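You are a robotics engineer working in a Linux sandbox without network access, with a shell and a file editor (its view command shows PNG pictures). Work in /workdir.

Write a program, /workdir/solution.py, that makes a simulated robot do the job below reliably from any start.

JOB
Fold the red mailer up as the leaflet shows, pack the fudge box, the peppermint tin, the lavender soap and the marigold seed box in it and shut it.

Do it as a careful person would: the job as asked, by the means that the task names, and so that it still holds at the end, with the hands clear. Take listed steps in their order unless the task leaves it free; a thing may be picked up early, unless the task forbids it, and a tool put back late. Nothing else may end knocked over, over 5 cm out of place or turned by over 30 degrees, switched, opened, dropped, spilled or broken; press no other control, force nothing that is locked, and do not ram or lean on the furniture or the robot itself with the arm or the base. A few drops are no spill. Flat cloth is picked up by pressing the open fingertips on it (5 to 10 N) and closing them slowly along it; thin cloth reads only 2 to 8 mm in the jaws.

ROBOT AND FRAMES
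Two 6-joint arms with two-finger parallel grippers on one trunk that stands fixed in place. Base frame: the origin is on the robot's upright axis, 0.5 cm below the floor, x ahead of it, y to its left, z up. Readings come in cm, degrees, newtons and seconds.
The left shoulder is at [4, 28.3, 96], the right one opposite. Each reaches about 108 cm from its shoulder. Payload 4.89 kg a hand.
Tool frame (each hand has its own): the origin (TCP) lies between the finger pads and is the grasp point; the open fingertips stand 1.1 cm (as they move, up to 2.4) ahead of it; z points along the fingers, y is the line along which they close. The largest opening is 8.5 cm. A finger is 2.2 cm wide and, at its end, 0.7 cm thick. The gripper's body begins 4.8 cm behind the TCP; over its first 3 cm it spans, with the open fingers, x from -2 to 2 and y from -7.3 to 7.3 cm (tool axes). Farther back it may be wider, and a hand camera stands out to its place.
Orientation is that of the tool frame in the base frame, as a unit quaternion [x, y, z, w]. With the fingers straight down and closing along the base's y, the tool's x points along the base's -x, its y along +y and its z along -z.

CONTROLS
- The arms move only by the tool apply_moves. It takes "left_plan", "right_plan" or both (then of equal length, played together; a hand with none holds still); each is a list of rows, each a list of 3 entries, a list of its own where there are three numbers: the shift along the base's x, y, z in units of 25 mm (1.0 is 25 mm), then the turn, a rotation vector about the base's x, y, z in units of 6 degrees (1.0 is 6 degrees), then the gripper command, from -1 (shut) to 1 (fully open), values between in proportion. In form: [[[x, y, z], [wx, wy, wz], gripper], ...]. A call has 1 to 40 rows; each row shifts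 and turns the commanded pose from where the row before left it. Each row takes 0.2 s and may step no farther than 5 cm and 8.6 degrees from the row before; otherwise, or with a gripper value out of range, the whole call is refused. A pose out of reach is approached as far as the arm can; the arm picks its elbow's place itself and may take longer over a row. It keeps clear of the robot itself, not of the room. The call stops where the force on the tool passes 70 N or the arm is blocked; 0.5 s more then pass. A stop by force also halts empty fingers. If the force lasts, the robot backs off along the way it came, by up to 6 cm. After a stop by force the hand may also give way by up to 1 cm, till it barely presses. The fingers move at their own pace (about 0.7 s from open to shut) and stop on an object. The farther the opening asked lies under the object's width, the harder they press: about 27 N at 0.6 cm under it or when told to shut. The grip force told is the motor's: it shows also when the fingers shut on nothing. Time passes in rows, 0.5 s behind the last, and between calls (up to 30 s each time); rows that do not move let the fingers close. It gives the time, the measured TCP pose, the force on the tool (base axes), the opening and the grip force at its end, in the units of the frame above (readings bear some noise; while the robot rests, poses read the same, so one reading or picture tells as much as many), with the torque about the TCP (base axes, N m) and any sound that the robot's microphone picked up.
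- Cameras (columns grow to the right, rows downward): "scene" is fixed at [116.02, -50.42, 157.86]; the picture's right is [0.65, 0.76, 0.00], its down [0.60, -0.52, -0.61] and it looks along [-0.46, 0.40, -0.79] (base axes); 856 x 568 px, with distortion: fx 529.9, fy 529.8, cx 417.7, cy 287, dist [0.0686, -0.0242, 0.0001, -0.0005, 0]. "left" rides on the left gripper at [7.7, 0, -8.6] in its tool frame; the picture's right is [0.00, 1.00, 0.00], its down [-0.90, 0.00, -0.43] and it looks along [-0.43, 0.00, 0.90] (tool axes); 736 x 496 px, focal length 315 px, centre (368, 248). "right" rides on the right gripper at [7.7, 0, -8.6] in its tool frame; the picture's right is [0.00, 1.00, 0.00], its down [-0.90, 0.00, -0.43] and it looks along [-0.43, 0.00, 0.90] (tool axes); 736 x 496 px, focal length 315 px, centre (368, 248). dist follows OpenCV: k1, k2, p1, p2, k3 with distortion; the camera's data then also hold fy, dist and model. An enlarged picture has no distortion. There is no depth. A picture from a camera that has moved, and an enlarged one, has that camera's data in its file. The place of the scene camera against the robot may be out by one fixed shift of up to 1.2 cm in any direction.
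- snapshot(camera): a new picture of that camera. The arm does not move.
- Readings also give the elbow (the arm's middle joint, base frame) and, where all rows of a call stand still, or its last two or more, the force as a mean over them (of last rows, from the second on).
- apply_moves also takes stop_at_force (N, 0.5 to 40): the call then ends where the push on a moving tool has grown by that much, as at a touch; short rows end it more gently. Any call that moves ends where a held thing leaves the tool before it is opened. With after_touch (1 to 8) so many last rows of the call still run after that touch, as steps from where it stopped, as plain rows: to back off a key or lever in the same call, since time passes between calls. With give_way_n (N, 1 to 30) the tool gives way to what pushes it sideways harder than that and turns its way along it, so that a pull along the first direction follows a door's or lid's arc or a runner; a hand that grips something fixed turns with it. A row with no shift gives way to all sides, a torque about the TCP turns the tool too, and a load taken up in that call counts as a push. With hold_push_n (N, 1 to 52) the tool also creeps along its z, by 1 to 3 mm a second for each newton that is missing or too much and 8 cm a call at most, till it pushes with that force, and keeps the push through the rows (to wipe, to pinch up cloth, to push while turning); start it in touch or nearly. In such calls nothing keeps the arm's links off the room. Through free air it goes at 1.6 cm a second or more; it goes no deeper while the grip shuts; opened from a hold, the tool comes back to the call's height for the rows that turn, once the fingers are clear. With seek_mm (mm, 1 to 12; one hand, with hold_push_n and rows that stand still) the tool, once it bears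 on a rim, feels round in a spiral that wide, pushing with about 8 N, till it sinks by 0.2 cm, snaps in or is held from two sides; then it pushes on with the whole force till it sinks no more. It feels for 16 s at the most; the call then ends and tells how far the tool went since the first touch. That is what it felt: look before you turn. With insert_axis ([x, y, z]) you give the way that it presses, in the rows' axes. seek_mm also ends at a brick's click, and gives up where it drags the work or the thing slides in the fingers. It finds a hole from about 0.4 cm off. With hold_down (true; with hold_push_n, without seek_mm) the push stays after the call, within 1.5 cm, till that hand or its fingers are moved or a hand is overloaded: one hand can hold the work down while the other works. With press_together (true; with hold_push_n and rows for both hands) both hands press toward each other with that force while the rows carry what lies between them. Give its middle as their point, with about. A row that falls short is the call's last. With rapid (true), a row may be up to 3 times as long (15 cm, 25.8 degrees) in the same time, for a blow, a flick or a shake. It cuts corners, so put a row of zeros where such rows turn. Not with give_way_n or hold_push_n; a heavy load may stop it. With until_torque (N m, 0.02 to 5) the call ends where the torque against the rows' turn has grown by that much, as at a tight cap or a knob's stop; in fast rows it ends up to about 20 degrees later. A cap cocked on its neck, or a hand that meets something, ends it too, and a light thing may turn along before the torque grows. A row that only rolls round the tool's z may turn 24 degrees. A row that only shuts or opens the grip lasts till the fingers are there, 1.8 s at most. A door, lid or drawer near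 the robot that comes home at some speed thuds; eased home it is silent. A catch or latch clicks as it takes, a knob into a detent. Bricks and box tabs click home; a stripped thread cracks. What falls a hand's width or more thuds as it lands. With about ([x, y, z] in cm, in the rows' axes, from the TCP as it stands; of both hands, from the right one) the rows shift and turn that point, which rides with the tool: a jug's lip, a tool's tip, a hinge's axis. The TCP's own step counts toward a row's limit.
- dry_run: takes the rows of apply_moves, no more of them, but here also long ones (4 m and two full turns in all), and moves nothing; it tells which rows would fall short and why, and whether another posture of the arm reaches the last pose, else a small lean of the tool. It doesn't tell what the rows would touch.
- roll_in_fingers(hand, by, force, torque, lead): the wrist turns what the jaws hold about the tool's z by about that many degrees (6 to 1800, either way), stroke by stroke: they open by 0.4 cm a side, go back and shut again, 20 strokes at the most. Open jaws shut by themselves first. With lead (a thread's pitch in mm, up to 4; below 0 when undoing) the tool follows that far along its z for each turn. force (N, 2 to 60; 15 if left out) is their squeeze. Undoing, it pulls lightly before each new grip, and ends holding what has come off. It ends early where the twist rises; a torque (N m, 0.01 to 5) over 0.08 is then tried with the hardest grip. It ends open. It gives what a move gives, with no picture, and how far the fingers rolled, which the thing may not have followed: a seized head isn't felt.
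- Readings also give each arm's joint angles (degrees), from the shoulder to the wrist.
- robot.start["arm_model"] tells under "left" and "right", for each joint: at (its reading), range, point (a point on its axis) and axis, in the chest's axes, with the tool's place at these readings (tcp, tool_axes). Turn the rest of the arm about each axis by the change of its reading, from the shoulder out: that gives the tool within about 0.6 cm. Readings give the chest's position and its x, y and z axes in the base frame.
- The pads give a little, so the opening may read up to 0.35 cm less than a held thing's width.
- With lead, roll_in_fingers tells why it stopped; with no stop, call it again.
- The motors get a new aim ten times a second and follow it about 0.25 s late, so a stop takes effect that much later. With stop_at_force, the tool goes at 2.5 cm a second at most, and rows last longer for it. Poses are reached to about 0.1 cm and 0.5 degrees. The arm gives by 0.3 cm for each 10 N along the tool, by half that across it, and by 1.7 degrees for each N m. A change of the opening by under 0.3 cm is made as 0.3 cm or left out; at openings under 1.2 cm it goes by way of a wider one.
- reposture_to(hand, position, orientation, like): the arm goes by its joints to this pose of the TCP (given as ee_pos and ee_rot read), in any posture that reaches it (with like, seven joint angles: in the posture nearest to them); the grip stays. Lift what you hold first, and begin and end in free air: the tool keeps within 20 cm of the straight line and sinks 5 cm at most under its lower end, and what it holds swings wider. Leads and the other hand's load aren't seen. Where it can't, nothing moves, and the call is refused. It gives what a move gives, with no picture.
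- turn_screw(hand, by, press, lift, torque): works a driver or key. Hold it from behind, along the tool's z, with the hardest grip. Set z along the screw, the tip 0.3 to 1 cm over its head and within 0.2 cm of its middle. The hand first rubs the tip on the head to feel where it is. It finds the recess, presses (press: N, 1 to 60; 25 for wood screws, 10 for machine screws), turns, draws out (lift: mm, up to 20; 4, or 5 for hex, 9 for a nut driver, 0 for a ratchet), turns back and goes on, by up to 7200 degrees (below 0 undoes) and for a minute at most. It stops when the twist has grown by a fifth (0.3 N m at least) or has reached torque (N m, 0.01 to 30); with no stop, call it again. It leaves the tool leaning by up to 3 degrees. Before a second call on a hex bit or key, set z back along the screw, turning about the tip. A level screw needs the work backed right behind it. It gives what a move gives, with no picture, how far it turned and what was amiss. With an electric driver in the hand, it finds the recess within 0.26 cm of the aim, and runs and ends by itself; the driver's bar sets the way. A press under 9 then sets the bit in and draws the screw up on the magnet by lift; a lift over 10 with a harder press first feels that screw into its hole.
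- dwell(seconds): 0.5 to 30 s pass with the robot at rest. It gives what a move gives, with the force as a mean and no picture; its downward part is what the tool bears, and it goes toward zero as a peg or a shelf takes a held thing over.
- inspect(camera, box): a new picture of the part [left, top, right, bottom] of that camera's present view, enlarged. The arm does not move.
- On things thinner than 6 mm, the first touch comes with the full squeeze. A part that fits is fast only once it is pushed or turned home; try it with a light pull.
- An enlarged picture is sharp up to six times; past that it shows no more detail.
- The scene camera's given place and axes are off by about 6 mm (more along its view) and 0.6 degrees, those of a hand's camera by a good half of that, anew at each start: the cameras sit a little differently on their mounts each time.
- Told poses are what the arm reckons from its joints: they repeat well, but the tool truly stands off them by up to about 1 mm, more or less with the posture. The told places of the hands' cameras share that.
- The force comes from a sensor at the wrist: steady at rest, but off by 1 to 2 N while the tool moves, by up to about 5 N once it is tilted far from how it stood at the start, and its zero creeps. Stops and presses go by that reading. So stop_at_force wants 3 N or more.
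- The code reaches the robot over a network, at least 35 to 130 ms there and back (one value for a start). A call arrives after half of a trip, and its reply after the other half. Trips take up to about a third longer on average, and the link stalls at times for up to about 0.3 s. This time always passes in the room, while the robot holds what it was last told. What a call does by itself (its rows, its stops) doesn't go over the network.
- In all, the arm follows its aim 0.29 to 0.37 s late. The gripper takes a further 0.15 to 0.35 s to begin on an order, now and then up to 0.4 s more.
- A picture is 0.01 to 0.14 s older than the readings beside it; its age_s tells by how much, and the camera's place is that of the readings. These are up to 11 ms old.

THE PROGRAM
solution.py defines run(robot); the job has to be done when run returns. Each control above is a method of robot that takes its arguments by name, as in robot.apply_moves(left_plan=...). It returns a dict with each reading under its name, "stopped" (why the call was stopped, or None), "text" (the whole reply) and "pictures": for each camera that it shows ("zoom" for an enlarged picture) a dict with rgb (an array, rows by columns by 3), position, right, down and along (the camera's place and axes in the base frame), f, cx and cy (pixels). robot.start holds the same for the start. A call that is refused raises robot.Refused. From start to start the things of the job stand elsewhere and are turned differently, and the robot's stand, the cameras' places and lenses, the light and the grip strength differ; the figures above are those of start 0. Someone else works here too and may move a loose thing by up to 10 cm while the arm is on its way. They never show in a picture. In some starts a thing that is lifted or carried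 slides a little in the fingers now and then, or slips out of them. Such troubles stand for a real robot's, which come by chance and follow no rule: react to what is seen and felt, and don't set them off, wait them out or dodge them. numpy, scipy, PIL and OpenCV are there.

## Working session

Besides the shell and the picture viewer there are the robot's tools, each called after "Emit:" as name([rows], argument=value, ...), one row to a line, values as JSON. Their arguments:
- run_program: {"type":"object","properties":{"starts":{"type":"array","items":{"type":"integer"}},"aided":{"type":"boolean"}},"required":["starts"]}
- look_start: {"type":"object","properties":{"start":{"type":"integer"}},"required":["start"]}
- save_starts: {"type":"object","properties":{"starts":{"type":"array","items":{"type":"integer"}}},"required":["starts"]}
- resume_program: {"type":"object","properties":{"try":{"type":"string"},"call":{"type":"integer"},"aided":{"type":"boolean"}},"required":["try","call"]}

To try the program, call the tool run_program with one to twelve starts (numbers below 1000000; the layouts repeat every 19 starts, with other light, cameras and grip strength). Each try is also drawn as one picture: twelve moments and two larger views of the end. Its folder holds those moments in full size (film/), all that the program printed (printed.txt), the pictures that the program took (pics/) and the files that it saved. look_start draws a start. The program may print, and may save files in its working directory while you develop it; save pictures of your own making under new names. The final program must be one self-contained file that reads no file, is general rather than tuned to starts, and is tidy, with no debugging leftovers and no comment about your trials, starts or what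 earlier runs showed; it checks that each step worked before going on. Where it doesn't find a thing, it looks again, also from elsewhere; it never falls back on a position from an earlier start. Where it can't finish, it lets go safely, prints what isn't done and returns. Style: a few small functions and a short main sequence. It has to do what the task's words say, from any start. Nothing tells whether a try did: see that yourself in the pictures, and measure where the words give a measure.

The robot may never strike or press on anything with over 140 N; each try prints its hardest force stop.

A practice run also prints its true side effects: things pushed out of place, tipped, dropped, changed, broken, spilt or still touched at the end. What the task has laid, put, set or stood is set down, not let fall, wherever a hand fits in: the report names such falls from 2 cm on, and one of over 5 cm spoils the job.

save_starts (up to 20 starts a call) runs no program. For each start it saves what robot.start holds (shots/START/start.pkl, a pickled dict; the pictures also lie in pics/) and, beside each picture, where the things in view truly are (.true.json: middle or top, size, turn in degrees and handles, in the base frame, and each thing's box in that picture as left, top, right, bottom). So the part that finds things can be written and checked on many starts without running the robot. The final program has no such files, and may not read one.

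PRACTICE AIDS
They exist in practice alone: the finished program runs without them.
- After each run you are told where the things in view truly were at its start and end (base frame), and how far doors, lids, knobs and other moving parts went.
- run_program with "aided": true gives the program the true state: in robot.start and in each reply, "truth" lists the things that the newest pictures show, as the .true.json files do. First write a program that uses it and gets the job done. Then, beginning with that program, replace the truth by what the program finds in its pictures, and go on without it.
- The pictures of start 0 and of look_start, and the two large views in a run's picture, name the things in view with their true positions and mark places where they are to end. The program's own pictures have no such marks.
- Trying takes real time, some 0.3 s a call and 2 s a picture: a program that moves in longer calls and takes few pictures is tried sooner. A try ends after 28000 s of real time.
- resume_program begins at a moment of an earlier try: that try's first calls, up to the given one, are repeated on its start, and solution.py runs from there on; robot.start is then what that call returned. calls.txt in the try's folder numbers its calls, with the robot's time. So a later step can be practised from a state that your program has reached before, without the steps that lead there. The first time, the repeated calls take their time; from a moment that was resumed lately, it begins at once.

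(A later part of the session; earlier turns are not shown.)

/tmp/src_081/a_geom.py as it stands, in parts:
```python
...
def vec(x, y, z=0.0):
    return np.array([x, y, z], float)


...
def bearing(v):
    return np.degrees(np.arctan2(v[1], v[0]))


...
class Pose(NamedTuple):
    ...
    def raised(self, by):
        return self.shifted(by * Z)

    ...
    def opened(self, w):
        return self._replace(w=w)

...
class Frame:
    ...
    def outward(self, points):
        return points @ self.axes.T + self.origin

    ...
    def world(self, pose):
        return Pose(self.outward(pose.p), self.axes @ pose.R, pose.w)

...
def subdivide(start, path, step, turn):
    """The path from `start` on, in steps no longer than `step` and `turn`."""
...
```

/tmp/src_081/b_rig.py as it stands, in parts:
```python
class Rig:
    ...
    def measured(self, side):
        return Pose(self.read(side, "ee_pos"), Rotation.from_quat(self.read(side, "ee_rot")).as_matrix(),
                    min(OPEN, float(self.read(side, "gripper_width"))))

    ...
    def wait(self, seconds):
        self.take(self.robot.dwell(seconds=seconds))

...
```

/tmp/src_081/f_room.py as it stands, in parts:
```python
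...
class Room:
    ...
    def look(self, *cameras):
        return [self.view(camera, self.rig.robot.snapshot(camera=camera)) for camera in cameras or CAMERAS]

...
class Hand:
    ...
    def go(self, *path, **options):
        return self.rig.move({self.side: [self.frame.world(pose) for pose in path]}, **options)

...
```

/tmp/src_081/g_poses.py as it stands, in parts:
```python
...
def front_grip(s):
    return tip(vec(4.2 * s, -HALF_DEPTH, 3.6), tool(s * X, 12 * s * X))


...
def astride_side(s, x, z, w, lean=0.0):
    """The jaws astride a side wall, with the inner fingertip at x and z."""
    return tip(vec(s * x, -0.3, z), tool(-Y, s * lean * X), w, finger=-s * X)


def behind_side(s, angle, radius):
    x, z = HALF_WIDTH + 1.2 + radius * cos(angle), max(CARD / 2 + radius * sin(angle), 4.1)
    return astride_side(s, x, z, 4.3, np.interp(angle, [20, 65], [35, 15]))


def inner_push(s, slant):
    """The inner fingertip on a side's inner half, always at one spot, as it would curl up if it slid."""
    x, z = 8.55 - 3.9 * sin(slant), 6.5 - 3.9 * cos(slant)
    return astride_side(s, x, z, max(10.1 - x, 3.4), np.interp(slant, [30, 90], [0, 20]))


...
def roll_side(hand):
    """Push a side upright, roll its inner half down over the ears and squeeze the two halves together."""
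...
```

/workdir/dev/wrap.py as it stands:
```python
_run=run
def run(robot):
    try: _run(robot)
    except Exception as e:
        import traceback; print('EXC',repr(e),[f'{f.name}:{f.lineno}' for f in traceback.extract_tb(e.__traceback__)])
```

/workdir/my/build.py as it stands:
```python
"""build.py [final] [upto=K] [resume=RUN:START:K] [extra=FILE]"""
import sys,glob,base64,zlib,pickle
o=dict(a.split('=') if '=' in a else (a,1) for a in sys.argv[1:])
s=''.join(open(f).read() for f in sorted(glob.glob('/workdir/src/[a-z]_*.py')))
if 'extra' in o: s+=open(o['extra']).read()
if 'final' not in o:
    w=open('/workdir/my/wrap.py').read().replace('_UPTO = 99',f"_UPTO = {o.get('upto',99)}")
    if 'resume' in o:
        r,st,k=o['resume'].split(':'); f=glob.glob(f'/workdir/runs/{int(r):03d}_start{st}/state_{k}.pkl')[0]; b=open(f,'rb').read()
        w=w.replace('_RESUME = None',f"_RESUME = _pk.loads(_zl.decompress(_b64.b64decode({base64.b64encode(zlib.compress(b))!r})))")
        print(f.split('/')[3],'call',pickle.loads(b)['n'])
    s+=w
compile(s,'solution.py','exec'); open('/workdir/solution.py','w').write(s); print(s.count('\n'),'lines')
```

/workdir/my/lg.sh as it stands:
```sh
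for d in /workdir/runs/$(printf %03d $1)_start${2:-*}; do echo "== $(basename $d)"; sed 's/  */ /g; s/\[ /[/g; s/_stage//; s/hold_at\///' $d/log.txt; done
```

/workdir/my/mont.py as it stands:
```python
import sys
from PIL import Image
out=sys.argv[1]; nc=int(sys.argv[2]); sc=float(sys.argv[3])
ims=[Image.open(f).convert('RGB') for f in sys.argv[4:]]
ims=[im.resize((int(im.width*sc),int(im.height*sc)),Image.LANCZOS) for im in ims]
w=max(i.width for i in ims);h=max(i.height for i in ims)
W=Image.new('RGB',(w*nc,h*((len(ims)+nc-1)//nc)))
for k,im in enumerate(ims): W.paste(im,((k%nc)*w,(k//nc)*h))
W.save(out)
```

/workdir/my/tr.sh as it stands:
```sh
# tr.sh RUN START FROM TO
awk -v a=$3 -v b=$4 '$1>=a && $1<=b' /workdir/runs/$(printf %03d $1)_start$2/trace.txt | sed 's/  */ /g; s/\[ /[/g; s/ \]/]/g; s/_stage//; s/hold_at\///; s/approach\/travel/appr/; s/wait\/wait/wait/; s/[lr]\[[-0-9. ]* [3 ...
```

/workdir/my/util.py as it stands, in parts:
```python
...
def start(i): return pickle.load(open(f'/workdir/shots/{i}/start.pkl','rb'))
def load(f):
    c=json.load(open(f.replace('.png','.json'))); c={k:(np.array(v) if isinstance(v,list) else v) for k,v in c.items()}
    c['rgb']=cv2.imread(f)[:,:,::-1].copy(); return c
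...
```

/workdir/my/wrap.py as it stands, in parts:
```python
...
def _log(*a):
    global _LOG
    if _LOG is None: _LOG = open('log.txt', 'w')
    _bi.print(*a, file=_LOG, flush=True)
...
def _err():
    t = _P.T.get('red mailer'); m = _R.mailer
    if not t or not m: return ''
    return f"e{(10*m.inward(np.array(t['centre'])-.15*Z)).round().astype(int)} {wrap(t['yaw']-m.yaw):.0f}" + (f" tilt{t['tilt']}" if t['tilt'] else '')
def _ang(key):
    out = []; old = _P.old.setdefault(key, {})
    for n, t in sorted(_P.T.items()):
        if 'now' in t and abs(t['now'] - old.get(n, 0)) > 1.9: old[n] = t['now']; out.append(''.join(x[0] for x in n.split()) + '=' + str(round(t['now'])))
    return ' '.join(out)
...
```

```bash
cd /workdir; sh my/lg.sh 83 206 | grep -A14 '^#7' | cut -c1-170; awk '$1>=240 && $1<=300 {printf "%s:%s:%s ", $1,$2,substr($4,1,2)}' runs/082_start206/calls.txt; echo; awk '$1>=240 && $1<=300 {printf "%s:%s:%s ", $1,$2,substr($4,1,2)}' runs/083_start206/calls.txt
```

```text
#7 locking the right side call 255 t=496
 place 2 [55.5 -2.4] -58
 loc 260 p66 pinch 0.1 n200 e[-3 0 1] -1 lbe=84 low=44
 286 roll/seat_tabs heard: click, click
#8 locking the left side call 296 t=590
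 place 3 [57.5 -6.4] -58
 loc 301 p69 pinch 0.3 n254 e[0 0 1] -0 bw=88 rbe=90 rfe=90 riw=90 row=90 rwt=90
 319 roll/seat_tabs heard: click, click
END 329 t=666 bw=89 fw=90 lbe=90 lfe=90 liw=85 low=90 lwt=95 rbe=90 rfe=90 riw=91 row=90 rwt=88
240:469.3:ap 241:470.8:ap 242:474.2:ap 243:476.4:ap 244:478.7:ap 245:481.3:dw 246:483.9:ap 247:485.4:ap 248:486.6:ap 249:490.9:ap 250:492.0:dw 251:496.5:ap 252:497.6:dw 253:497.7:sn 254:497.9:sn 255:498.1:sn 256:505.4:ap 257:506.4:dw 258:506.5:sn 259:506.8:sn 260:506.9:sn 261:509.1:ap 262:511.1:ap 263:513.3:ap 264:514.2:ap 265:518.4:ap 266:519.5:dw 267:521.8:ap 268:524.2:ap 269:526.8:dw 270:529.7:ap 271:531.5:ap 272:533.2:ap 273:535.8:ap 274:536.9:dw 275:539.8:ap 276:544.8:ap 277:549.4:dw 278:551.7:ap 279:554.8:ap 280:556.1:ap 281:557.7:ap 282:559.3:ap 283:560.9:ap 284:565.4:ap 285:566.5:dw 286:571.5:ap 287:572.5:dw 288:572.6:sn 289:572.8:sn 290:573.0:sn 291:580.0:ap 292:581.0:dw 293:581.1:sn 294:581.3:sn 295:581.5:sn 296:583.7:ap 297:585.6:ap 298:587.8:ap 299:588.8:ap 300:592.9:ap 
240:467.7:ap 241:469.3:ap 242:472.8:ap 243:475.0:ap 244:477.4:ap 245:479.9:dw 246:482.5:ap 247:483.9:ap 248:485.0:ap 249:489.4:ap 250:490.5:dw 251:495.0:ap 252:496.1:dw 253:496.2:sn 254:496.4:sn 255:496.5:sn 256:503.7:ap 257:504.8:dw 258:504.9:sn 259:505.0:sn 260:505.2:sn 261:507.1:ap 262:508.9:ap 263:511.1:ap 264:512.0:ap 265:516.2:ap 266:517.3:dw 267:519.7:ap 268:522.0:ap 269:524.6:dw 270:527.6:ap 271:529.3:ap 272:531.1:ap 273:533.6:ap 274:534.7:dw 275:537.6:ap 276:542.6:ap 277:547.2:dw 278:549.5:ap 279:552.5:ap 280:556.3:ap 281:560.9:dw 282:562.5:ap 283:563.9:ap 284:566.8:ap 285:567.9:dw 286:570.0:ap 287:571.4:ap 288:573.1:ap 289:574.5:ap 290:575.4:ap 291:577.0:ap 292:578.2:ap 293:582.7:ap 294:583.8:dw 295:588.7:ap 296:589.8:dw 297:595.8:ap 298:596.9:dw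 299:597.0:sn 300:597.2:sn 
```

```bash
cd /workdir; sh my/tr.sh 83 203 57 70 | cut -c1-200;  sed -n '52,70p' runs/083_start203/calls.txt | tr '\n' ';'; echo; sh my/tr.sh 83 206 264 283 | cut -c1-200; cat > /tmp/x_probe.py <<'EOF'

def probe(room):
    m = room.mailer; now = room.rig.measured(1); want = behind_side(1, 22, 15)
    R = now.R @ want.R.T; m.yaw = bearing(R[:, 0]); m.origin = now.p - m.axes @ want.p
    room.rig.aim = {1: now.opened(4.3), -1: m.world(front_grip(-1).raised(-0.3 if room.hand(-1).grip < 45 else 0))}
    hand = room.hand(1); go = hand.go
    def spy(*a, **k):
        r = go(*a, **k); room.look(); _log(_P.n, _err(), _ang('p')); return r
    hand.go = spy; room.look(); _log(_err(), _ang('p'))
    roll_side(hand)
    raise SystemError
def stages():
    yield "probe", probe, {}
EOF
python3 - <<'EOF'
import pickle
d=pickle.load(open('runs/083_start206/state_7.pkl','rb'))
d['n']=274; d['k']=0
pickle.dump(d,open('runs/083_start206/state_7b.pkl','wb'))
EOF
python3 my/build.py resume=83:206:7b extra=/tmp/x_probe.py
```

```text
57 push_along/follow l[-15.7 7.8 2.5] F[2 -2 7] w0.0 g60 r[15.8 -7.7 2.5] F[2 2 7] w0.0 g55 e[0 1 0] -0 
58 push_along/follow l[-15.1 7.1 2.4] F[-1 2 3] w0.0 g59 r[15.1 -7. 2.5] F[0 0 -1] w0.0 g54 e[0 1 0] -0 
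59 push_along/follow l[-12.8 5.1 2.4] F[-1 -1 2] w0.0 g59 r[20.1 11.2 2.5] F[1 -1 1] w0.0 g64 e[34 79 0] 35 
63 push_along/follow l[-13.3 -1.4 2.4] F[-1 -1 4] w0.0 g59 r[19.4 4.9 2.5] F[4 -5 6] w0.0 g64 e[27 14 0] 35 
67 push_along/follow l[-16.3 4.3 2.5] F[-1 0 1] w0.0 g59 r[15.9 -4.1 2.5] F[1 0 -1] w0.0 g54 e[-1 -4 0] 12 
68 let_go l[-16.4 4.5 2.5] F[-4 1 1] w0.0 g60 r[16. -4.2 2.5] F[4 -1 1] w2.0 e[-3 -4 0] 12 
69 let_go l[-16.3 4.4 2.5] F[-2 1 0] w0.0 g59 r[16. -4.1 8.5] F[2 -1 -1] w2.0 e[-5 -4 30] 12 tilt9 lbe=-3 low=2 rfe=5
70 let_go l[-16.2 4.5 2.5] F[0 1 0] w2.0 r[16. -4.1 8.5] F[0 -1 -1] w2.0 e[10 -4 0] 10 lbe=1 rfe=3
52 119.3 s apply_moves;53 120.5 s dwell;54 120.6 s snapshot;55 120.9 s snapshot;56 121.1 s snapshot;57 123.8 s apply_moves;58 125.0 s apply_moves;59 128.4 s apply_moves;60 128.5 s snapshot;61 128.8 s snapshot;62 129.0 s snapshot;63 132.3 s apply_moves;64 132.4 s snapshot;65 132.7 s snapshot;66 132.9 s snapshot;67 134.8 s apply_moves;68 136.3 s apply_moves;69 137.9 s apply_moves;70 139.6 s apply_moves;
264 roll/hold_at l[-4.6 -5.7 5.9] F[2 0 0] w0.29 g79 e[-3 0 1] -0 
265 right_back/appr l[-4.6 -5.7 5.9] F[2 -1 1] w0.29 g78 r[19. 0.1 16.5] F[1 -2 2] w0.0 g67 e[-3 0 1] -0 
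266 appr/wait l[-4.6 -5.7 5.9] F[1 0 1] w0.29 g79 r[19. 0.1 16.5] F[1 -2 2] w0.0 g68 e[-3 0 1] -0 
267 roll/right_back l[-4.6 -5.7 5.9] F[1 0 1] w0.29 g78 r[9.2 15.5 15.6] F[2 -2 2] w0.0 g67 e[-3 0 1] -0 
268 roll/right_back l[-4.7 -5.7 5.9] F[0 -1 0] w0.29 g78 r[9.1 5.8 13.3] F[2 0 3] w0.0 g67 e[-3 -1 2] -0 tilt1 lbe=88 l=4 rbe=88
269 right_back/wait l[-4.6 -5.7 5.9] F[1 -1 0] w0.29 g79 r[9.1 5.8 13.3] F[1 -1 2] w0.0 g67 e[-3 -1 2] -0 tilt1 
270 roll/right_back l[-4.7 -5.6 5.9] F[1 0 0] w0.29 g78 r[9.2 1.4 13.2] F[1 -2 2] w0.0 g67 e[-4 1 1] -0 lbe=86 l=1 rbe=86
271 roll/right_back l[-4.6 -5.6 5.9] F[0 0 0] w0.29 g78 r[9.1 4.8 13.2] F[2 -2 2] w0.0 g67 e[-3 0 1] -0 lbe=84 rbe=82
272 roll/right_back l[-4.6 -5.6 5.9] F[1 0 0] w0.29 g78 r[18.9 -0.1 19.6] F[2 -2 2] w0.0 g67 e[-3 0 1] -0 bw=85
273 roll_side/appr l[-4.6 -5.6 5.9] F[1 0 0] w0.29 g78 r[27.5 -0.4 6.4] F[1 -2 2] w4.29 e[-3 0 1] -0 
274 appr/wait l[-4.6 -5.6 5.9] F[1 0 0] w0.29 g78 r[27.5 -0.4 6.4] F[0 -1 2] w4.29 e[-3 0 1] -0 
275 roll/roll_side l[-4.7 -5.6 5.9] F[1 0 0] w0.29 g78 r[13.2 -0.3 12.7] F[1 -1 0] w4.29 e[-3 0 1] -0 rbe=89 row=85 rwt=4
276 roll/roll_side l[-4.7 -5.7 5.9] F[0 0 0] w0.29 g78 r[11.8 -0.3 5.5] F[0 -3 7] w7.62 g3 e[-4 1 1] -0 riw=7 row=89 rwt=87
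277 roll_side/wait l[-4.7 -5.6 5.9] F[1 0 0] w0.29 g79 r[11.8 -0.3 5.4] F[1 -2 7] w7.62 g3 e[-4 1 1] -0 rwt=89
278 roll/roll_side l[-4.7 -5.6 5.9] F[1 1 0] w0.29 g79 r[8.6 -0.3 8.5] F[2 -2 2] w5.47 e[-3 0 1] -0 riw=3 rwt=63
279 roll/roll_side l[-4.6 -5.6 5.9] F[3 0 0] w0.29 g78 r[8.9 -0.3 5.2] F[-1 0 2] w3.55 g1 e[-3 0 1] -0 riw=70 rwt=92
280 roll/roll_side l[-4.5 -5.7 5.9] F[7 1 0] w0.29 g79 r[8.9 -0.3 3.3] F[-5 -1 1] w0.93 g46 e[-1 1 1] -0 rfe=90 riw=109 rwt=71
281 roll_side/wait l[-4.5 -5.6 5.9] F[7 1 0] w0.29 g79 r[8.9 -0.3 3.3] F[-5 0 0] w0.93 g46 e[-1 1 2] -0 
282 roll/roll_side l[-4.6 -5.7 5.9] F[1 0 0] w0.29 g79 r[9.1 -0.3 3.8] F[1 0 0] w3.01 e[-3 0 1] -0 riw=106 rwt=73
283 roll/roll_side l[-4.6 -5.7 5.9] F[1 -1 0] w0.29 g78 r[9.1 -0.3 11.4] F[1 1 0] w3.01 e[-3 0 1] -0 
083_start206 call 274
1987 lines
```

Emit:
resume_program(try="082_start206", call=274, aided=true)

```text
start 206: the simulator could not run this start; take another
```

Emit:
resume_program(try="082_start206", call=274, aided=true)

```text
start 206: the program ran to its end; ended at 575 s after 37 calls; force stops 0; side effects: gift box front is still touched; picture: runs/085_start206/film.png
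truly, at the start (base frame, cm): red mailer middle [65.3, -7.8, 74.0], turned 2.0 degrees; fudge box middle [36.1, -20.1, 74.8], turned -16.0 degrees; red mailer inside top [65.3, -7.4, 74.1], turned 2.0 degrees; peppermint tin middle [43.9, 4.2, 74.7], turned 127.0 degrees; lavender soap middle [105.0, -12.7, 74.8], turned -98.0 degrees; marigold seed box middle [93.5, -3.8, 74.8], turned -144.0 degrees; mailer leaflet middle [69.7, 32.5, 87.1], turned -2.0 degrees; red mailer front wall middle [65.7, -16.6, 74.0], turned to 0.0 degrees (shut 90.0, open 0.0); red mailer left front ear middle [54.2, -17.0, 74.0], turned to -0.0 degrees (shut 90.0, open 0.0); red mailer left lid wing middle [54.0, 9.2, 74.0], turned to 0.0 degrees (shut 90.0, open 0.0); red mailer tuck flap middle [64.2, 17.9, 74.0], turned to -0.0 degrees (shut 90.0, open 0.0); red mailer lid middle [64.6, 9.6, 74.0], turned to -0.0 degrees (shut 90.0, open 0.0); red mailer right front ear middle [77.1, -16.0, 74.0], turned to -0.0 degrees (shut 90.0, open 0.0); red mailer left back ear middle [53.4, 0.3, 74.0], turned to 0.0 degrees (shut 90.0, open 0.0); red mailer back wall middle [64.9, 1.0, 74.0], turned to -0.0 degrees (shut 90.0, open 0.0); red mailer right lid wing middle [75.1, 10.1, 74.0], turned to 0.0 degrees (shut 90.0, open 0.0)
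truly, at the end (base frame, cm): red mailer middle [55.2, -2.2, 74.0], turned -58.0 degrees; fudge box middle [36.1, -20.1, 74.8], turned -16.0 degrees; red mailer inside top [55.5, -2.0, 74.1], turned -58.0 degrees; lavender soap middle [105.0, -12.7, 74.8], turned -98.0 degrees; marigold seed box middle [93.5, -3.8, 74.8], turned -144.0 degrees; red mailer right wall top middle [60.0, -9.9, 80.4], turned to 74.9 degrees (shut 90.0, open 0.0); red mailer front wall middle [50.4, -5.2, 77.1], turned to 89.8 degrees (shut 90.0, open 0.0); red mailer left front ear middle [47.8, 3.6, 77.0], turned to 93.0 degrees (shut 90.0, open 0.0); red mailer right lid wing middle [66.3, -7.7, 85.8], turned to 0.9 degrees (shut 90.0, open 0.0); red mailer right inner wall middle [59.8, -9.5, 77.4], turned to 104.2 degrees (shut 90.0, open 0.0); red mailer right outer wall middle [60.1, -10.1, 77.2], turned to 89.7 degrees (shut 90.0, open 0.0); red mailer right front ear middle [57.3, -11.5, 77.0], turned to 89.5 degrees (shut 90.0, open 0.0); red mailer left outer wall middle [49.0, 7.7, 76.1], turned to 42.8 degrees (shut 90.0, open 0.0); red mailer left back ear middle [53.2, 7.4, 77.2], turned to 84.4 degrees (shut 90.0, open 0.0); red mailer left wall top middle [47.6, 9.8, 78.5], turned to 5.7 degrees (shut 90.0, open 0.0); red mailer lid middle [60.7, 1.3, 85.7], turned to 0.7 degrees (shut 90.0, open 0.0)
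truly, parts that move: red mailer front wall turns from 90 (shut) to 0 (open) degrees: 0 at the start, 0 to 154.6 on the way, 89.8 at the end; red mailer left front ear turns from 90 (shut) to 0 (open) degrees: -0 at the start, -57.2 to 160.7 on the way, 93 at the end; red mailer left lid wing turns from 90 (shut) to 0 (open) degrees: 0 at the start, 0 to 0.3 on the way, 0.1 at the end; red mailer tuck flap turns from 90 (shut) to 0 (open) degrees: -0 at the start, -0 to 2 on the way, 1 at the end; red mailer lid turns from 90 (shut) to 0 (open) degrees: -0 at the start, -11.4 to 8.6 on the way, 0.7 at the end; red mailer right front ear turns from 90 (shut) to 0 (open) degrees: -0 at the start, -57.2 to 158.5 on the way, 89.5 at the end; red mailer left back ear turns from 90 (shut) to 0 (open) degrees: 0 at the start, -59.4 to 147.8 on the way, 84.4 at the end; red mailer back wall turns from 90 (shut) to 0 (open) degrees: -0 at the start, -0 to 156.5 on the way, 85.4 at the end
```

```bash
cd /workdir; sh my/lg.sh 85 | cut -c1-170; sh my/tr.sh 85 206 274 320 | cut -c1-200; cat > /tmp/x_probe2.py <<'EOF'

def probe(room):
    _log(_P.r.start['text'][:900])
    room.look(); t = _P.T['red mailer']; m = room.mailer; m.origin[:2] = t['centre'][:2]; m.yaw = t['yaw']
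    _log(_err(), _ang('p')); room.rig.wait(0.5)
    raise SystemError
def stages():
    yield "probe", probe, {}
EOF
python3 my/build.py resume=83:206:7b extra=/tmp/x_probe2.py
```

```text
== 085_start206
#0 probe call 276 t=537
e[-3 1 0] 0 bw=86 fw=90 lbe=84 lfe=93 low=43 lwt=6 rfe=92
285 e[-3 1 0] 0 rbe=89 riw=3 row=85 rwt=4
289 e[-5 1 0] 0 riw=5 row=90 rwt=79
294 e[-3 1 0] 0 riw=3 rwt=60
298 e[-2 1 0] 0 riw=65 rwt=96
302 e[-2 0 0] 0 rfe=90 riw=110 rwt=70
307 e[-3 1 0] 0 riw=105 rwt=74
311 e[-3 1 0] 0 
EXC SystemError() ['run:1985', 'run:1871', 'carry_out:1857', 'g:1960', 'probe:1886']
END 311 t=574 bw=85 fw=90 lbe=84 lfe=93 low=43 lwt=6 rbe=90 rfe=90 riw=104 row=90 rwt=75
280 roll_side/appr l[-4.7 -5.6 5.9] F[2 0 0] w0.29 g78 r[27.5 -0.3 6.4] F[1 -1 1] w4.35 e[-3 1 0] 0 bw=86 fw=90 lbe=84 lfe=93 low=43 lwt=6 rfe=92
281 appr/wait l[-4.7 -5.6 5.9] F[1 -1 0] w0.29 g78 r[27.5 -0.3 6.4] F[1 -1 1] w4.35 e[-3 1 0] 0 
282 roll_side/spy l[-4.7 -5.6 5.9] F[1 0 0] w0.29 g79 r[13.2 -0.3 12.8] F[2 -1 0] w4.35 e[-3 1 0] 0 rbe=89 riw=3 row=85 rwt=4
286 roll_side/spy l[-4.8 -5.6 5.9] F[-3 -1 0] w0.29 g78 r[11.9 -0.3 5.6] F[3 -1 10] w7.55 g4 e[-5 1 0] 0 riw=5 row=90 rwt=78
290 roll_side/wait l[-4.8 -5.6 5.9] F[-3 0 0] w0.29 g78 r[11.9 -0.3 5.5] F[3 0 8] w7.55 g3 e[-5 1 0] 0 rwt=83
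291 roll_side/spy l[-4.7 -5.6 5.9] F[0 0 0] w0.29 g78 r[8.6 -0.3 8.5] F[2 -2 1] w5.5 e[-3 1 0] 0 riw=3 rwt=60
295 roll_side/spy l[-4.7 -5.6 5.9] F[3 -1 0] w0.29 g79 r[8.8 -0.3 5.2] F[-2 1 0] w3.55 g1 e[-2 1 0] 0 riw=65 rwt=96
299 roll_side/spy l[-4.6 -5.6 5.9] F[6 1 0] w0.29 g79 r[8.8 -0.3 3.4] F[-4 -1 2] w0.93 g33 e[-2 0 0] 0 rfe=90 riw=110 rwt=70
303 roll_side/wait l[-4.6 -5.6 5.9] F[6 1 0] w0.29 g78 r[8.8 -0.3 3.3] F[-4 -1 2] w0.93 g32 e[-2 0 0] 0 
304 roll_side/spy l[-4.7 -5.6 5.9] F[1 0 0] w0.29 g79 r[9.1 -0.3 3.9] F[1 0 0] w3.01 e[-3 1 0] 0 riw=105 rwt=74
308 roll_side/spy l[-4.7 -5.6 5.9] F[1 0 0] w0.29 g78 r[9. -0.3 11.3] F[1 0 0] w3.01 e[-3 1 0] 0 
083_start206 call 274
1982 lines
```

Emit:
resume_program(try="082_start206", call=280, aided=true)

```text
start 206: the program ran to its end; ended at 559 s after 6 calls; force stops 0; side effects: gift box front is still touched; gift box right inner is still touched; picture: runs/086_start206/film.png
truly, at the start (base frame, cm): red mailer middle [65.3, -7.8, 74.0], turned 2.0 degrees; fudge box middle [36.1, -20.1, 74.8], turned -16.0 degrees; red mailer inside top [65.3, -7.4, 74.1], turned 2.0 degrees; peppermint tin middle [43.9, 4.2, 74.7], turned 127.0 degrees; lavender soap middle [105.0, -12.7, 74.8], turned -98.0 degrees; marigold seed box middle [93.5, -3.8, 74.8], turned -144.0 degrees; mailer leaflet middle [69.7, 32.5, 87.1], turned -2.0 degrees; red mailer front wall middle [65.7, -16.6, 74.0], turned to 0.0 degrees (shut 90.0, open 0.0); red mailer left front ear middle [54.2, -17.0, 74.0], turned to -0.0 degrees (shut 90.0, open 0.0); red mailer left lid wing middle [54.0, 9.2, 74.0], turned to 0.0 degrees (shut 90.0, open 0.0); red mailer tuck flap middle [64.2, 17.9, 74.0], turned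 to -0.0 degrees (shut 90.0, open 0.0); red mailer lid middle [64.6, 9.6, 74.0], turned to -0.0 degrees (shut 90.0, open 0.0); red mailer right front ear middle [77.1, -16.0, 74.0], turned to -0.0 degrees (shut 90.0, open 0.0); red mailer left back ear middle [53.4, 0.3, 74.0], turned to 0.0 degrees (shut 90.0, open 0.0); red mailer back wall middle [64.9, 1.0, 74.0], turned to -0.0 degrees (shut 90.0, open 0.0); red mailer right lid wing middle [75.1, 10.1, 74.0], turned to 0.0 degrees (shut 90.0, open 0.0)
truly, at the end (base frame, cm): red mailer middle [55.3, -2.3, 74.0], turned -58.0 degrees; fudge box middle [36.1, -20.1, 74.8], turned -16.0 degrees; red mailer inside top [55.7, -2.1, 74.2], turned -58.0 degrees; lavender soap middle [105.0, -12.7, 74.8], turned -98.0 degrees; marigold seed box middle [93.5, -3.8, 74.8], turned -144.0 degrees; red mailer right wall top middle [60.4, -10.4, 80.4], turned to 78.0 degrees (shut 90.0, open 0.0); red mailer right inner wall middle [58.8, -7.9, 78.8], turned to 48.3 degrees (shut 90.0, open 0.0); red mailer right outer wall middle [60.4, -10.5, 77.1], turned to 85.3 degrees (shut 90.0, open 0.0); red mailer right front ear middle [57.4, -11.7, 77.0], turned to 89.4 degrees (shut 90.0, open 0.0); red mailer right back ear middle [63.0, -8.2, 77.2], turned to 88.8 degrees (shut 90.0, open 0.0); red mailer front wall middle [50.5, -5.3, 77.2], turned to 89.6 degrees (shut 90.0, open 0.0); red mailer left front ear middle [48.0, 3.5, 77.1], turned to 93.0 degrees (shut 90.0, open 0.0); red mailer right lid wing middle [66.5, -7.9, 85.8], turned to 0.9 degrees (shut 90.0, open 0.0); red mailer left outer wall middle [49.2, 7.6, 76.3], turned to 42.9 degrees (shut 90.0, open 0.0); red mailer left back ear middle [53.4, 7.3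, 77.3], turned to 84.4 degrees (shut 90.0, open 0.0); red mailer back wall middle [60.4, 0.8, 77.2], turned to 85.2 degrees (shut 90.0, open 0.0)
truly, parts that move: red mailer front wall turns from 90 (shut) to 0 (open) degrees: 0 at the start, 0 to 89.9 on the way, 89.6 at the end; red mailer left front ear turns from 90 (shut) to 0 (open) degrees: -0 at the start, -0 to 93 on the way, 93 at the end; red mailer left lid wing turns from 90 (shut) to 0 (open) degrees: 0 at the start, 0 to 0 on the way, 0 at the end; red mailer tuck flap turns from 90 (shut) to 0 (open) degrees: -0 at the start, -0 to -0 on the way, -0 at the end; red mailer lid turns from 90 (shut) to 0 (open) degrees: -0 at the start, -0 to -0 on the way, -0 at the end; red mailer right front ear turns from 90 (shut) to 0 (open) degrees: -0 at the start, -0 to 94.1 on the way, 89.4 at the end; red mailer left back ear turns from 90 (shut) to 0 (open) degrees: 0 at the start, 0 to 84.5 on the way, 84.4 at the end; red mailer back wall turns from 90 (shut) to 0 (open) degrees: -0 at the start, -0 to 85.7 on the way, 85.2 at the end
```

```bash
cd /workdir; sh my/lg.sh 86 | cut -c1-250; sh my/tr.sh 86 206 274 320 | cut -c1-200; ls runs/086_start206/pics | tail -8; python3 my/mont.py /tmp/m.png 2 1 $(ls runs/086_start206/pics/*left.png | tail -1) $(ls runs/086_start206/pics/*right.png | tail -1)
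```

```text
== 086_start206
#0 probe call 276 t=556
time_s: 556.1
left_ee_pos: [48.17, -1.66, 79.78]
left_ee_rot: [0.483, 0.87, -0.045, 0.088]
left_ft_force: [-0.3, -0.4, 0.2]
left_mean force: [0.11, -0.79, 0.42]
left_torque: [0.02, -0.02, 0.01]
left_gripper_width: 0.29
left_grasp_force: 78.3
left_joint angles: [31.3, 29.5, 0.0, 113.4, 153.1, 85.3, -26.4]
left_elbow: [23.52, 30.51, 132.98]
right_ee_pos: [59.21, -9.41, 79.83]
right_ee_rot: [-0.274, 0.962, 0.003, 0.003]
right_ft_force: [0.3, -1.0, 1.1]
right_mean force: [0.58, -0.88, 1.21]
right_torque: [0.14, 0.06, 0.0]
right_gripper_width: 6.05
right_grasp_force: 0.2
right_joint angles: [18.9, 32.8, 0.0, 102.1, 135.3, 89.6, -12.9]
right_elbow: [27.59, -33.89, 131.7]
right joints allow a turn about the tool's z of: [180.0, -160.0]
chest position: [-0.01, 0.01, 96.0]
chest axes: [[1.0, 0.0, 0.0], [0.0, 1.0, 0.0], [0.0, 0.0, 1.0]]
e[0 0 1] 0 bw=85 fw=90 lbe=84 lfe=93 low=43 rbe=89 rfe=89 riw=48 row=85 rwt=78
EXC SystemError() ['run:1980', 'run:1871', 'carry_out:1857', 'g:1955', 'probe:1881']
END 280 t=559 bw=85 fw=90 lbe=84 lfe=93 low=43 rbe=89 rfe=89 riw=48 row=85 rwt=78
280 probe/wait l[-4.3 -5.7 6.] F[1 0 0] w0.29 g79 r[8.1 -0.4 6.] F[1 0 1] w6.02 e[0 0 1] 0 bw=85 fw=90 lbe=84 lfe=93 low=43 rbe=89 rfe=89 riw=48 row=85 rwt=78
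326_scene.json
326_scene.png
327_scene.json
327_scene.png
328_left.json
328_left.png
329_right.json
329_right.png
```

View /tmp/m.png

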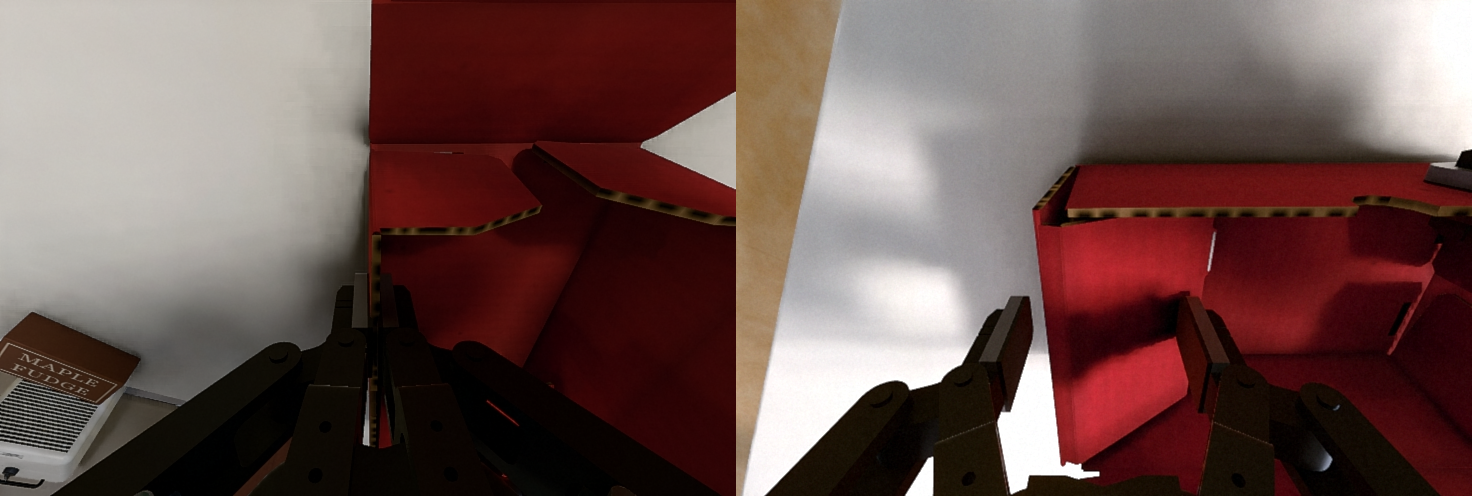

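```bash
cd /workdir; cat > /tmp/x_probe3.py <<'EOF'

def probe(room):
    room.look(); t = _P.T['red mailer']; m = room.mailer; m.origin[:2] = t['centre'][:2]; m.yaw = t['yaw']
    m.origin = m.outward(vec(0.25, -0.05))
    room.rig.aim = {1: m.world(inner_push(1, 20)), -1: m.world(front_grip(-1))}
    _log(_err(), _ang('p')); room.rig.wait(0.5)
    hand = room.hand(1)
    together = ((6.4, 1.5, 3.4), (6.4, 0.6, 3.4))
    for pose in subdivide(hand.aim, [astride_side(1, *at) for at in together], 0.3, 8):
        hand.go(pose); room.look('right'); _log(_P.n, _err(), _ang('p'))
    raise SystemError
def stages():
    yield "probe", probe, {}
EOF
python3 my/build.py resume=83:206:7b extra=/tmp/x_probe3.py
```

```text
083_start206 call 274
1987 lines
```

Emit:
resume_program(try="082_start206", call=279, aided=true)

```text
start 206: the program ran to its end; ended at 569 s after 24 calls; force stops 0; side effects: gift box front is still touched; gift box right side is still touched; gift box right inner is still touched; picture: runs/087_start206/film.png
truly, at the start (base frame, cm): red mailer middle [65.3, -7.8, 74.0], turned 2.0 degrees; fudge box middle [36.1, -20.1, 74.8], turned -16.0 degrees; red mailer inside top [65.3, -7.4, 74.1], turned 2.0 degrees; peppermint tin middle [43.9, 4.2, 74.7], turned 127.0 degrees; lavender soap middle [105.0, -12.7, 74.8], turned -98.0 degrees; marigold seed box middle [93.5, -3.8, 74.8], turned -144.0 degrees; mailer leaflet middle [69.7, 32.5, 87.1], turned -2.0 degrees; red mailer front wall middle [65.7, -16.6, 74.0], turned to 0.0 degrees (shut 90.0, open 0.0); red mailer left front ear middle [54.2, -17.0, 74.0], turned to -0.0 degrees (shut 90.0, open 0.0); red mailer left lid wing middle [54.0, 9.2, 74.0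], turned to 0.0 degrees (shut 90.0, open 0.0); red mailer tuck flap middle [64.2, 17.9, 74.0], turned to -0.0 degrees (shut 90.0, open 0.0); red mailer lid middle [64.6, 9.6, 74.0], turned to -0.0 degrees (shut 90.0, open 0.0); red mailer right front ear middle [77.1, -16.0, 74.0], turned to -0.0 degrees (shut 90.0, open 0.0); red mailer left back ear middle [53.4, 0.3, 74.0], turned to 0.0 degrees (shut 90.0, open 0.0); red mailer back wall middle [64.9, 1.0, 74.0], turned to -0.0 degrees (shut 90.0, open 0.0); red mailer right lid wing middle [75.1, 10.1, 74.0], turned to 0.0 degrees (shut 90.0, open 0.0)
truly, at the end (base frame, cm): red mailer middle [55.3, -2.1, 74.0], turned -57.0 degrees; fudge box middle [36.1, -20.1, 74.8], turned -16.0 degrees; red mailer inside top [55.7, -1.8, 74.2], turned -57.0 degrees; lavender soap middle [105.0, -12.7, 74.8], turned -98.0 degrees; marigold seed box middle [93.5, -3.8, 74.8], turned -144.0 degrees; red mailer right wall top middle [60.2, -9.6, 80.3], turned to 89.8 degrees (shut 90.0, open 0.0); red mailer right inner wall middle [59.5, -8.5, 77.3], turned to 72.5 degrees (shut 90.0, open 0.0); red mailer right outer wall middle [60.3, -9.9, 77.1], turned to 90.4 degrees (shut 90.0, open 0.0); red mailer right front ear middle [57.5, -11.4, 77.0], turned to 90.0 degrees (shut 90.0, open 0.0); red mailer front wall middle [50.5, -5.1, 77.2], turned to 89.2 degrees (shut 90.0, open 0.0); red mailer left front ear middle [47.9, 3.7, 77.1], turned to 93.0 degrees (shut 90.0, open 0.0); red mailer right lid wing middle [66.5, -7.5, 85.8], turned to 0.9 degrees (shut 90.0, open 0.0); red mailer left outer wall middle [49.0, 7.7, 76.3], turned to 42.9 degrees (shut 90.0, open 0.0); red mailer back wall middle [60.3, 1.1,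 77.2], turned to 85.1 degrees (shut 90.0, open 0.0); red mailer left back ear middle [53.2, 7.5, 77.3], turned to 84.4 degrees (shut 90.0, open 0.0); red mailer left wall top middle [47.7, 9.9, 78.7], turned to 5.7 degrees (shut 90.0, open 0.0)
truly, parts that move: red mailer front wall turns from 90 (shut) to 0 (open) degrees: 0 at the start, 0 to 89.9 on the way, 89.2 at the end; red mailer left front ear turns from 90 (shut) to 0 (open) degrees: -0 at the start, -0 to 93 on the way, 93 at the end; red mailer left lid wing turns from 90 (shut) to 0 (open) degrees: 0 at the start, 0 to 0 on the way, 0 at the end; red mailer tuck flap turns from 90 (shut) to 0 (open) degrees: -0 at the start, -0 to -0 on the way, -0 at the end; red mailer lid turns from 90 (shut) to 0 (open) degrees: -0 at the start, -0 to -0 on the way, -0 at the end; red mailer right front ear turns from 90 (shut) to 0 (open) degrees: -0 at the start, -0 to 94.1 on the way, 90 at the end; red mailer left back ear turns from 90 (shut) to 0 (open) degrees: 0 at the start, 0 to 84.5 on the way, 84.4 at the end; red mailer back wall turns from 90 (shut) to 0 (open) degrees: -0 at the start, -0 to 85.7 on the way, 85.1 at the end
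```

```bash
cd /workdir; sh my/lg.sh 87 | cut -c1-250; sh my/tr.sh 87 206 274 320 | cut -c1-200; ls runs/087_start206/pics/*right.png | tail -12; cat my/rs.py
```

```text
== 087_start206
#0 probe call 276 t=555
e[-3 0 1] 0 bw=85 fw=90 lbe=84 lfe=93 low=43 lwt=6 rbe=89 rfe=90 riw=68 row=89 rwt=94
282 e[-3 0 1] 0 
284 e[-3 0 1] 0 
286 e[-3 1 1] 0 
288 e[-3 1 1] 0 
290 e[-4 2 1] 0 riw=71 rwt=92
292 e[-4 2 1] 0 riw=72 rwt=90
294 e[-4 2 1] 0 
296 e[-4 2 1] 1 
298 e[-4 2 1] 1 
EXC SystemError() ['run:1985', 'run:1871', 'carry_out:1857', 'g:1960', 'probe:1886']
END 298 t=568 bw=85 fw=89 lbe=84 lfe=93 low=43 lwt=6 rbe=89 rfe=90 riw=72 row=90 rwt=90
280 probe/wait l[-4.6 -5.6 6.] F[1 0 1] w0.29 g78 r[7.8 -0.4 6.] F[1 0 0] w3.97 g44 e[-3 0 1] 0 bw=85 fw=90 lbe=84 lfe=93 low=43 lwt=6 rbe=89 rfe=90 riw=68 row=89 rwt=94
281 probe l[-4.6 -5.6 6.] F[0 1 0] w0.29 g78 r[7.8 -0.4 6.] F[4 -2 6] w3.97 g44 e[-3 0 1] 0 
283 probe l[-4.6 -5.6 6.] F[-3 1 0] w0.29 g79 r[7.8 -0.3 6.] F[7 0 9] w3.97 g44 e[-3 0 1] 0 
285 probe l[-4.7 -5.6 6.] F[-6 0 3] w0.29 g78 r[7.7 -0.3 6.] F[8 -4 18] w3.97 g43 e[-3 1 1] 0 
287 probe l[-4.7 -5.6 6.] F[-6 1 1] w0.29 g78 r[7.7 -0.3 6.] F[12 -2 17] w3.97 g44 e[-3 1 1] 0 
289 probe l[-4.7 -5.6 6.] F[-5 2 1] w0.29 g79 r[7.6 -0.3 6.] F[10 -4 25] w4.0 g39 e[-4 2 1] 0 riw=71 rwt=92
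291 probe l[-4.7 -5.6 6.] F[-6 3 0] w0.29 g78 r[7.5 -0.2 6.] F[12 -8 26] w4.0 g41 e[-4 2 1] 0 riw=72 rwt=90
293 probe l[-4.7 -5.6 6.] F[-7 2 1] w0.29 g79 r[7.5 -0.2 6.] F[12 -8 35] w4.03 g42 e[-4 2 1] 0 
295 probe l[-4.7 -5.6 6.] F[-6 3 0] w0.29 g79 r[7.5 -0.2 5.9] F[12 -7 42] w4.03 g43 e[-4 2 1] 1 
297 probe l[-4.8 -5.6 6.] F[-6 3 0] w0.29 g78 r[7.4 -0.2 5.9] F[12 -9 46] w4.06 g44 e[-4 2 1] 1 
runs/087_start206/pics/328_right.png
runs/087_start206/pics/331_right.png
runs/087_start206/pics/333_right.png
runs/087_start206/pics/335_right.png
runs/087_start206/pics/337_right.png
runs/087_start206/pics/339_right.png
runs/087_start206/pics/341_right.png
runs/087_start206/pics/343_right.png
runs/087_start206/pics/345_right.png
runs/087_start206/pics/347_right.png
import glob,re,sys,os
for d in sorted(glob.glob('runs/'+sys.argv[1]+'_start*')):
    if not os.path.exists(d+'/trace.txt'): continue
    A={}; out=[]; k=0
    for l in open(d+'/trace.txt'):
        A.update({a:int(b) for a,b in re.findall(r'(\w+)=(-?\d+)',l)})
        w=l.split()[1]
        if w.endswith('roll_side'):
            k+=1
            if k==1:
                x=float(re.search(r'l\[ *([-\d.]+)',l)[1]); s='l' if x<-11 else 'r'; out.append(f"|{s} bw{A.get('bw')} l{A.get('l',0)}")
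            if k in(2,3,4): out.append(f"{A.get(s+'wt')}/{A.get(s+'iw')}")
        elif 'roll_side' not in w: k=0
    if out: print(d[5:].replace('start',''),*out)
```

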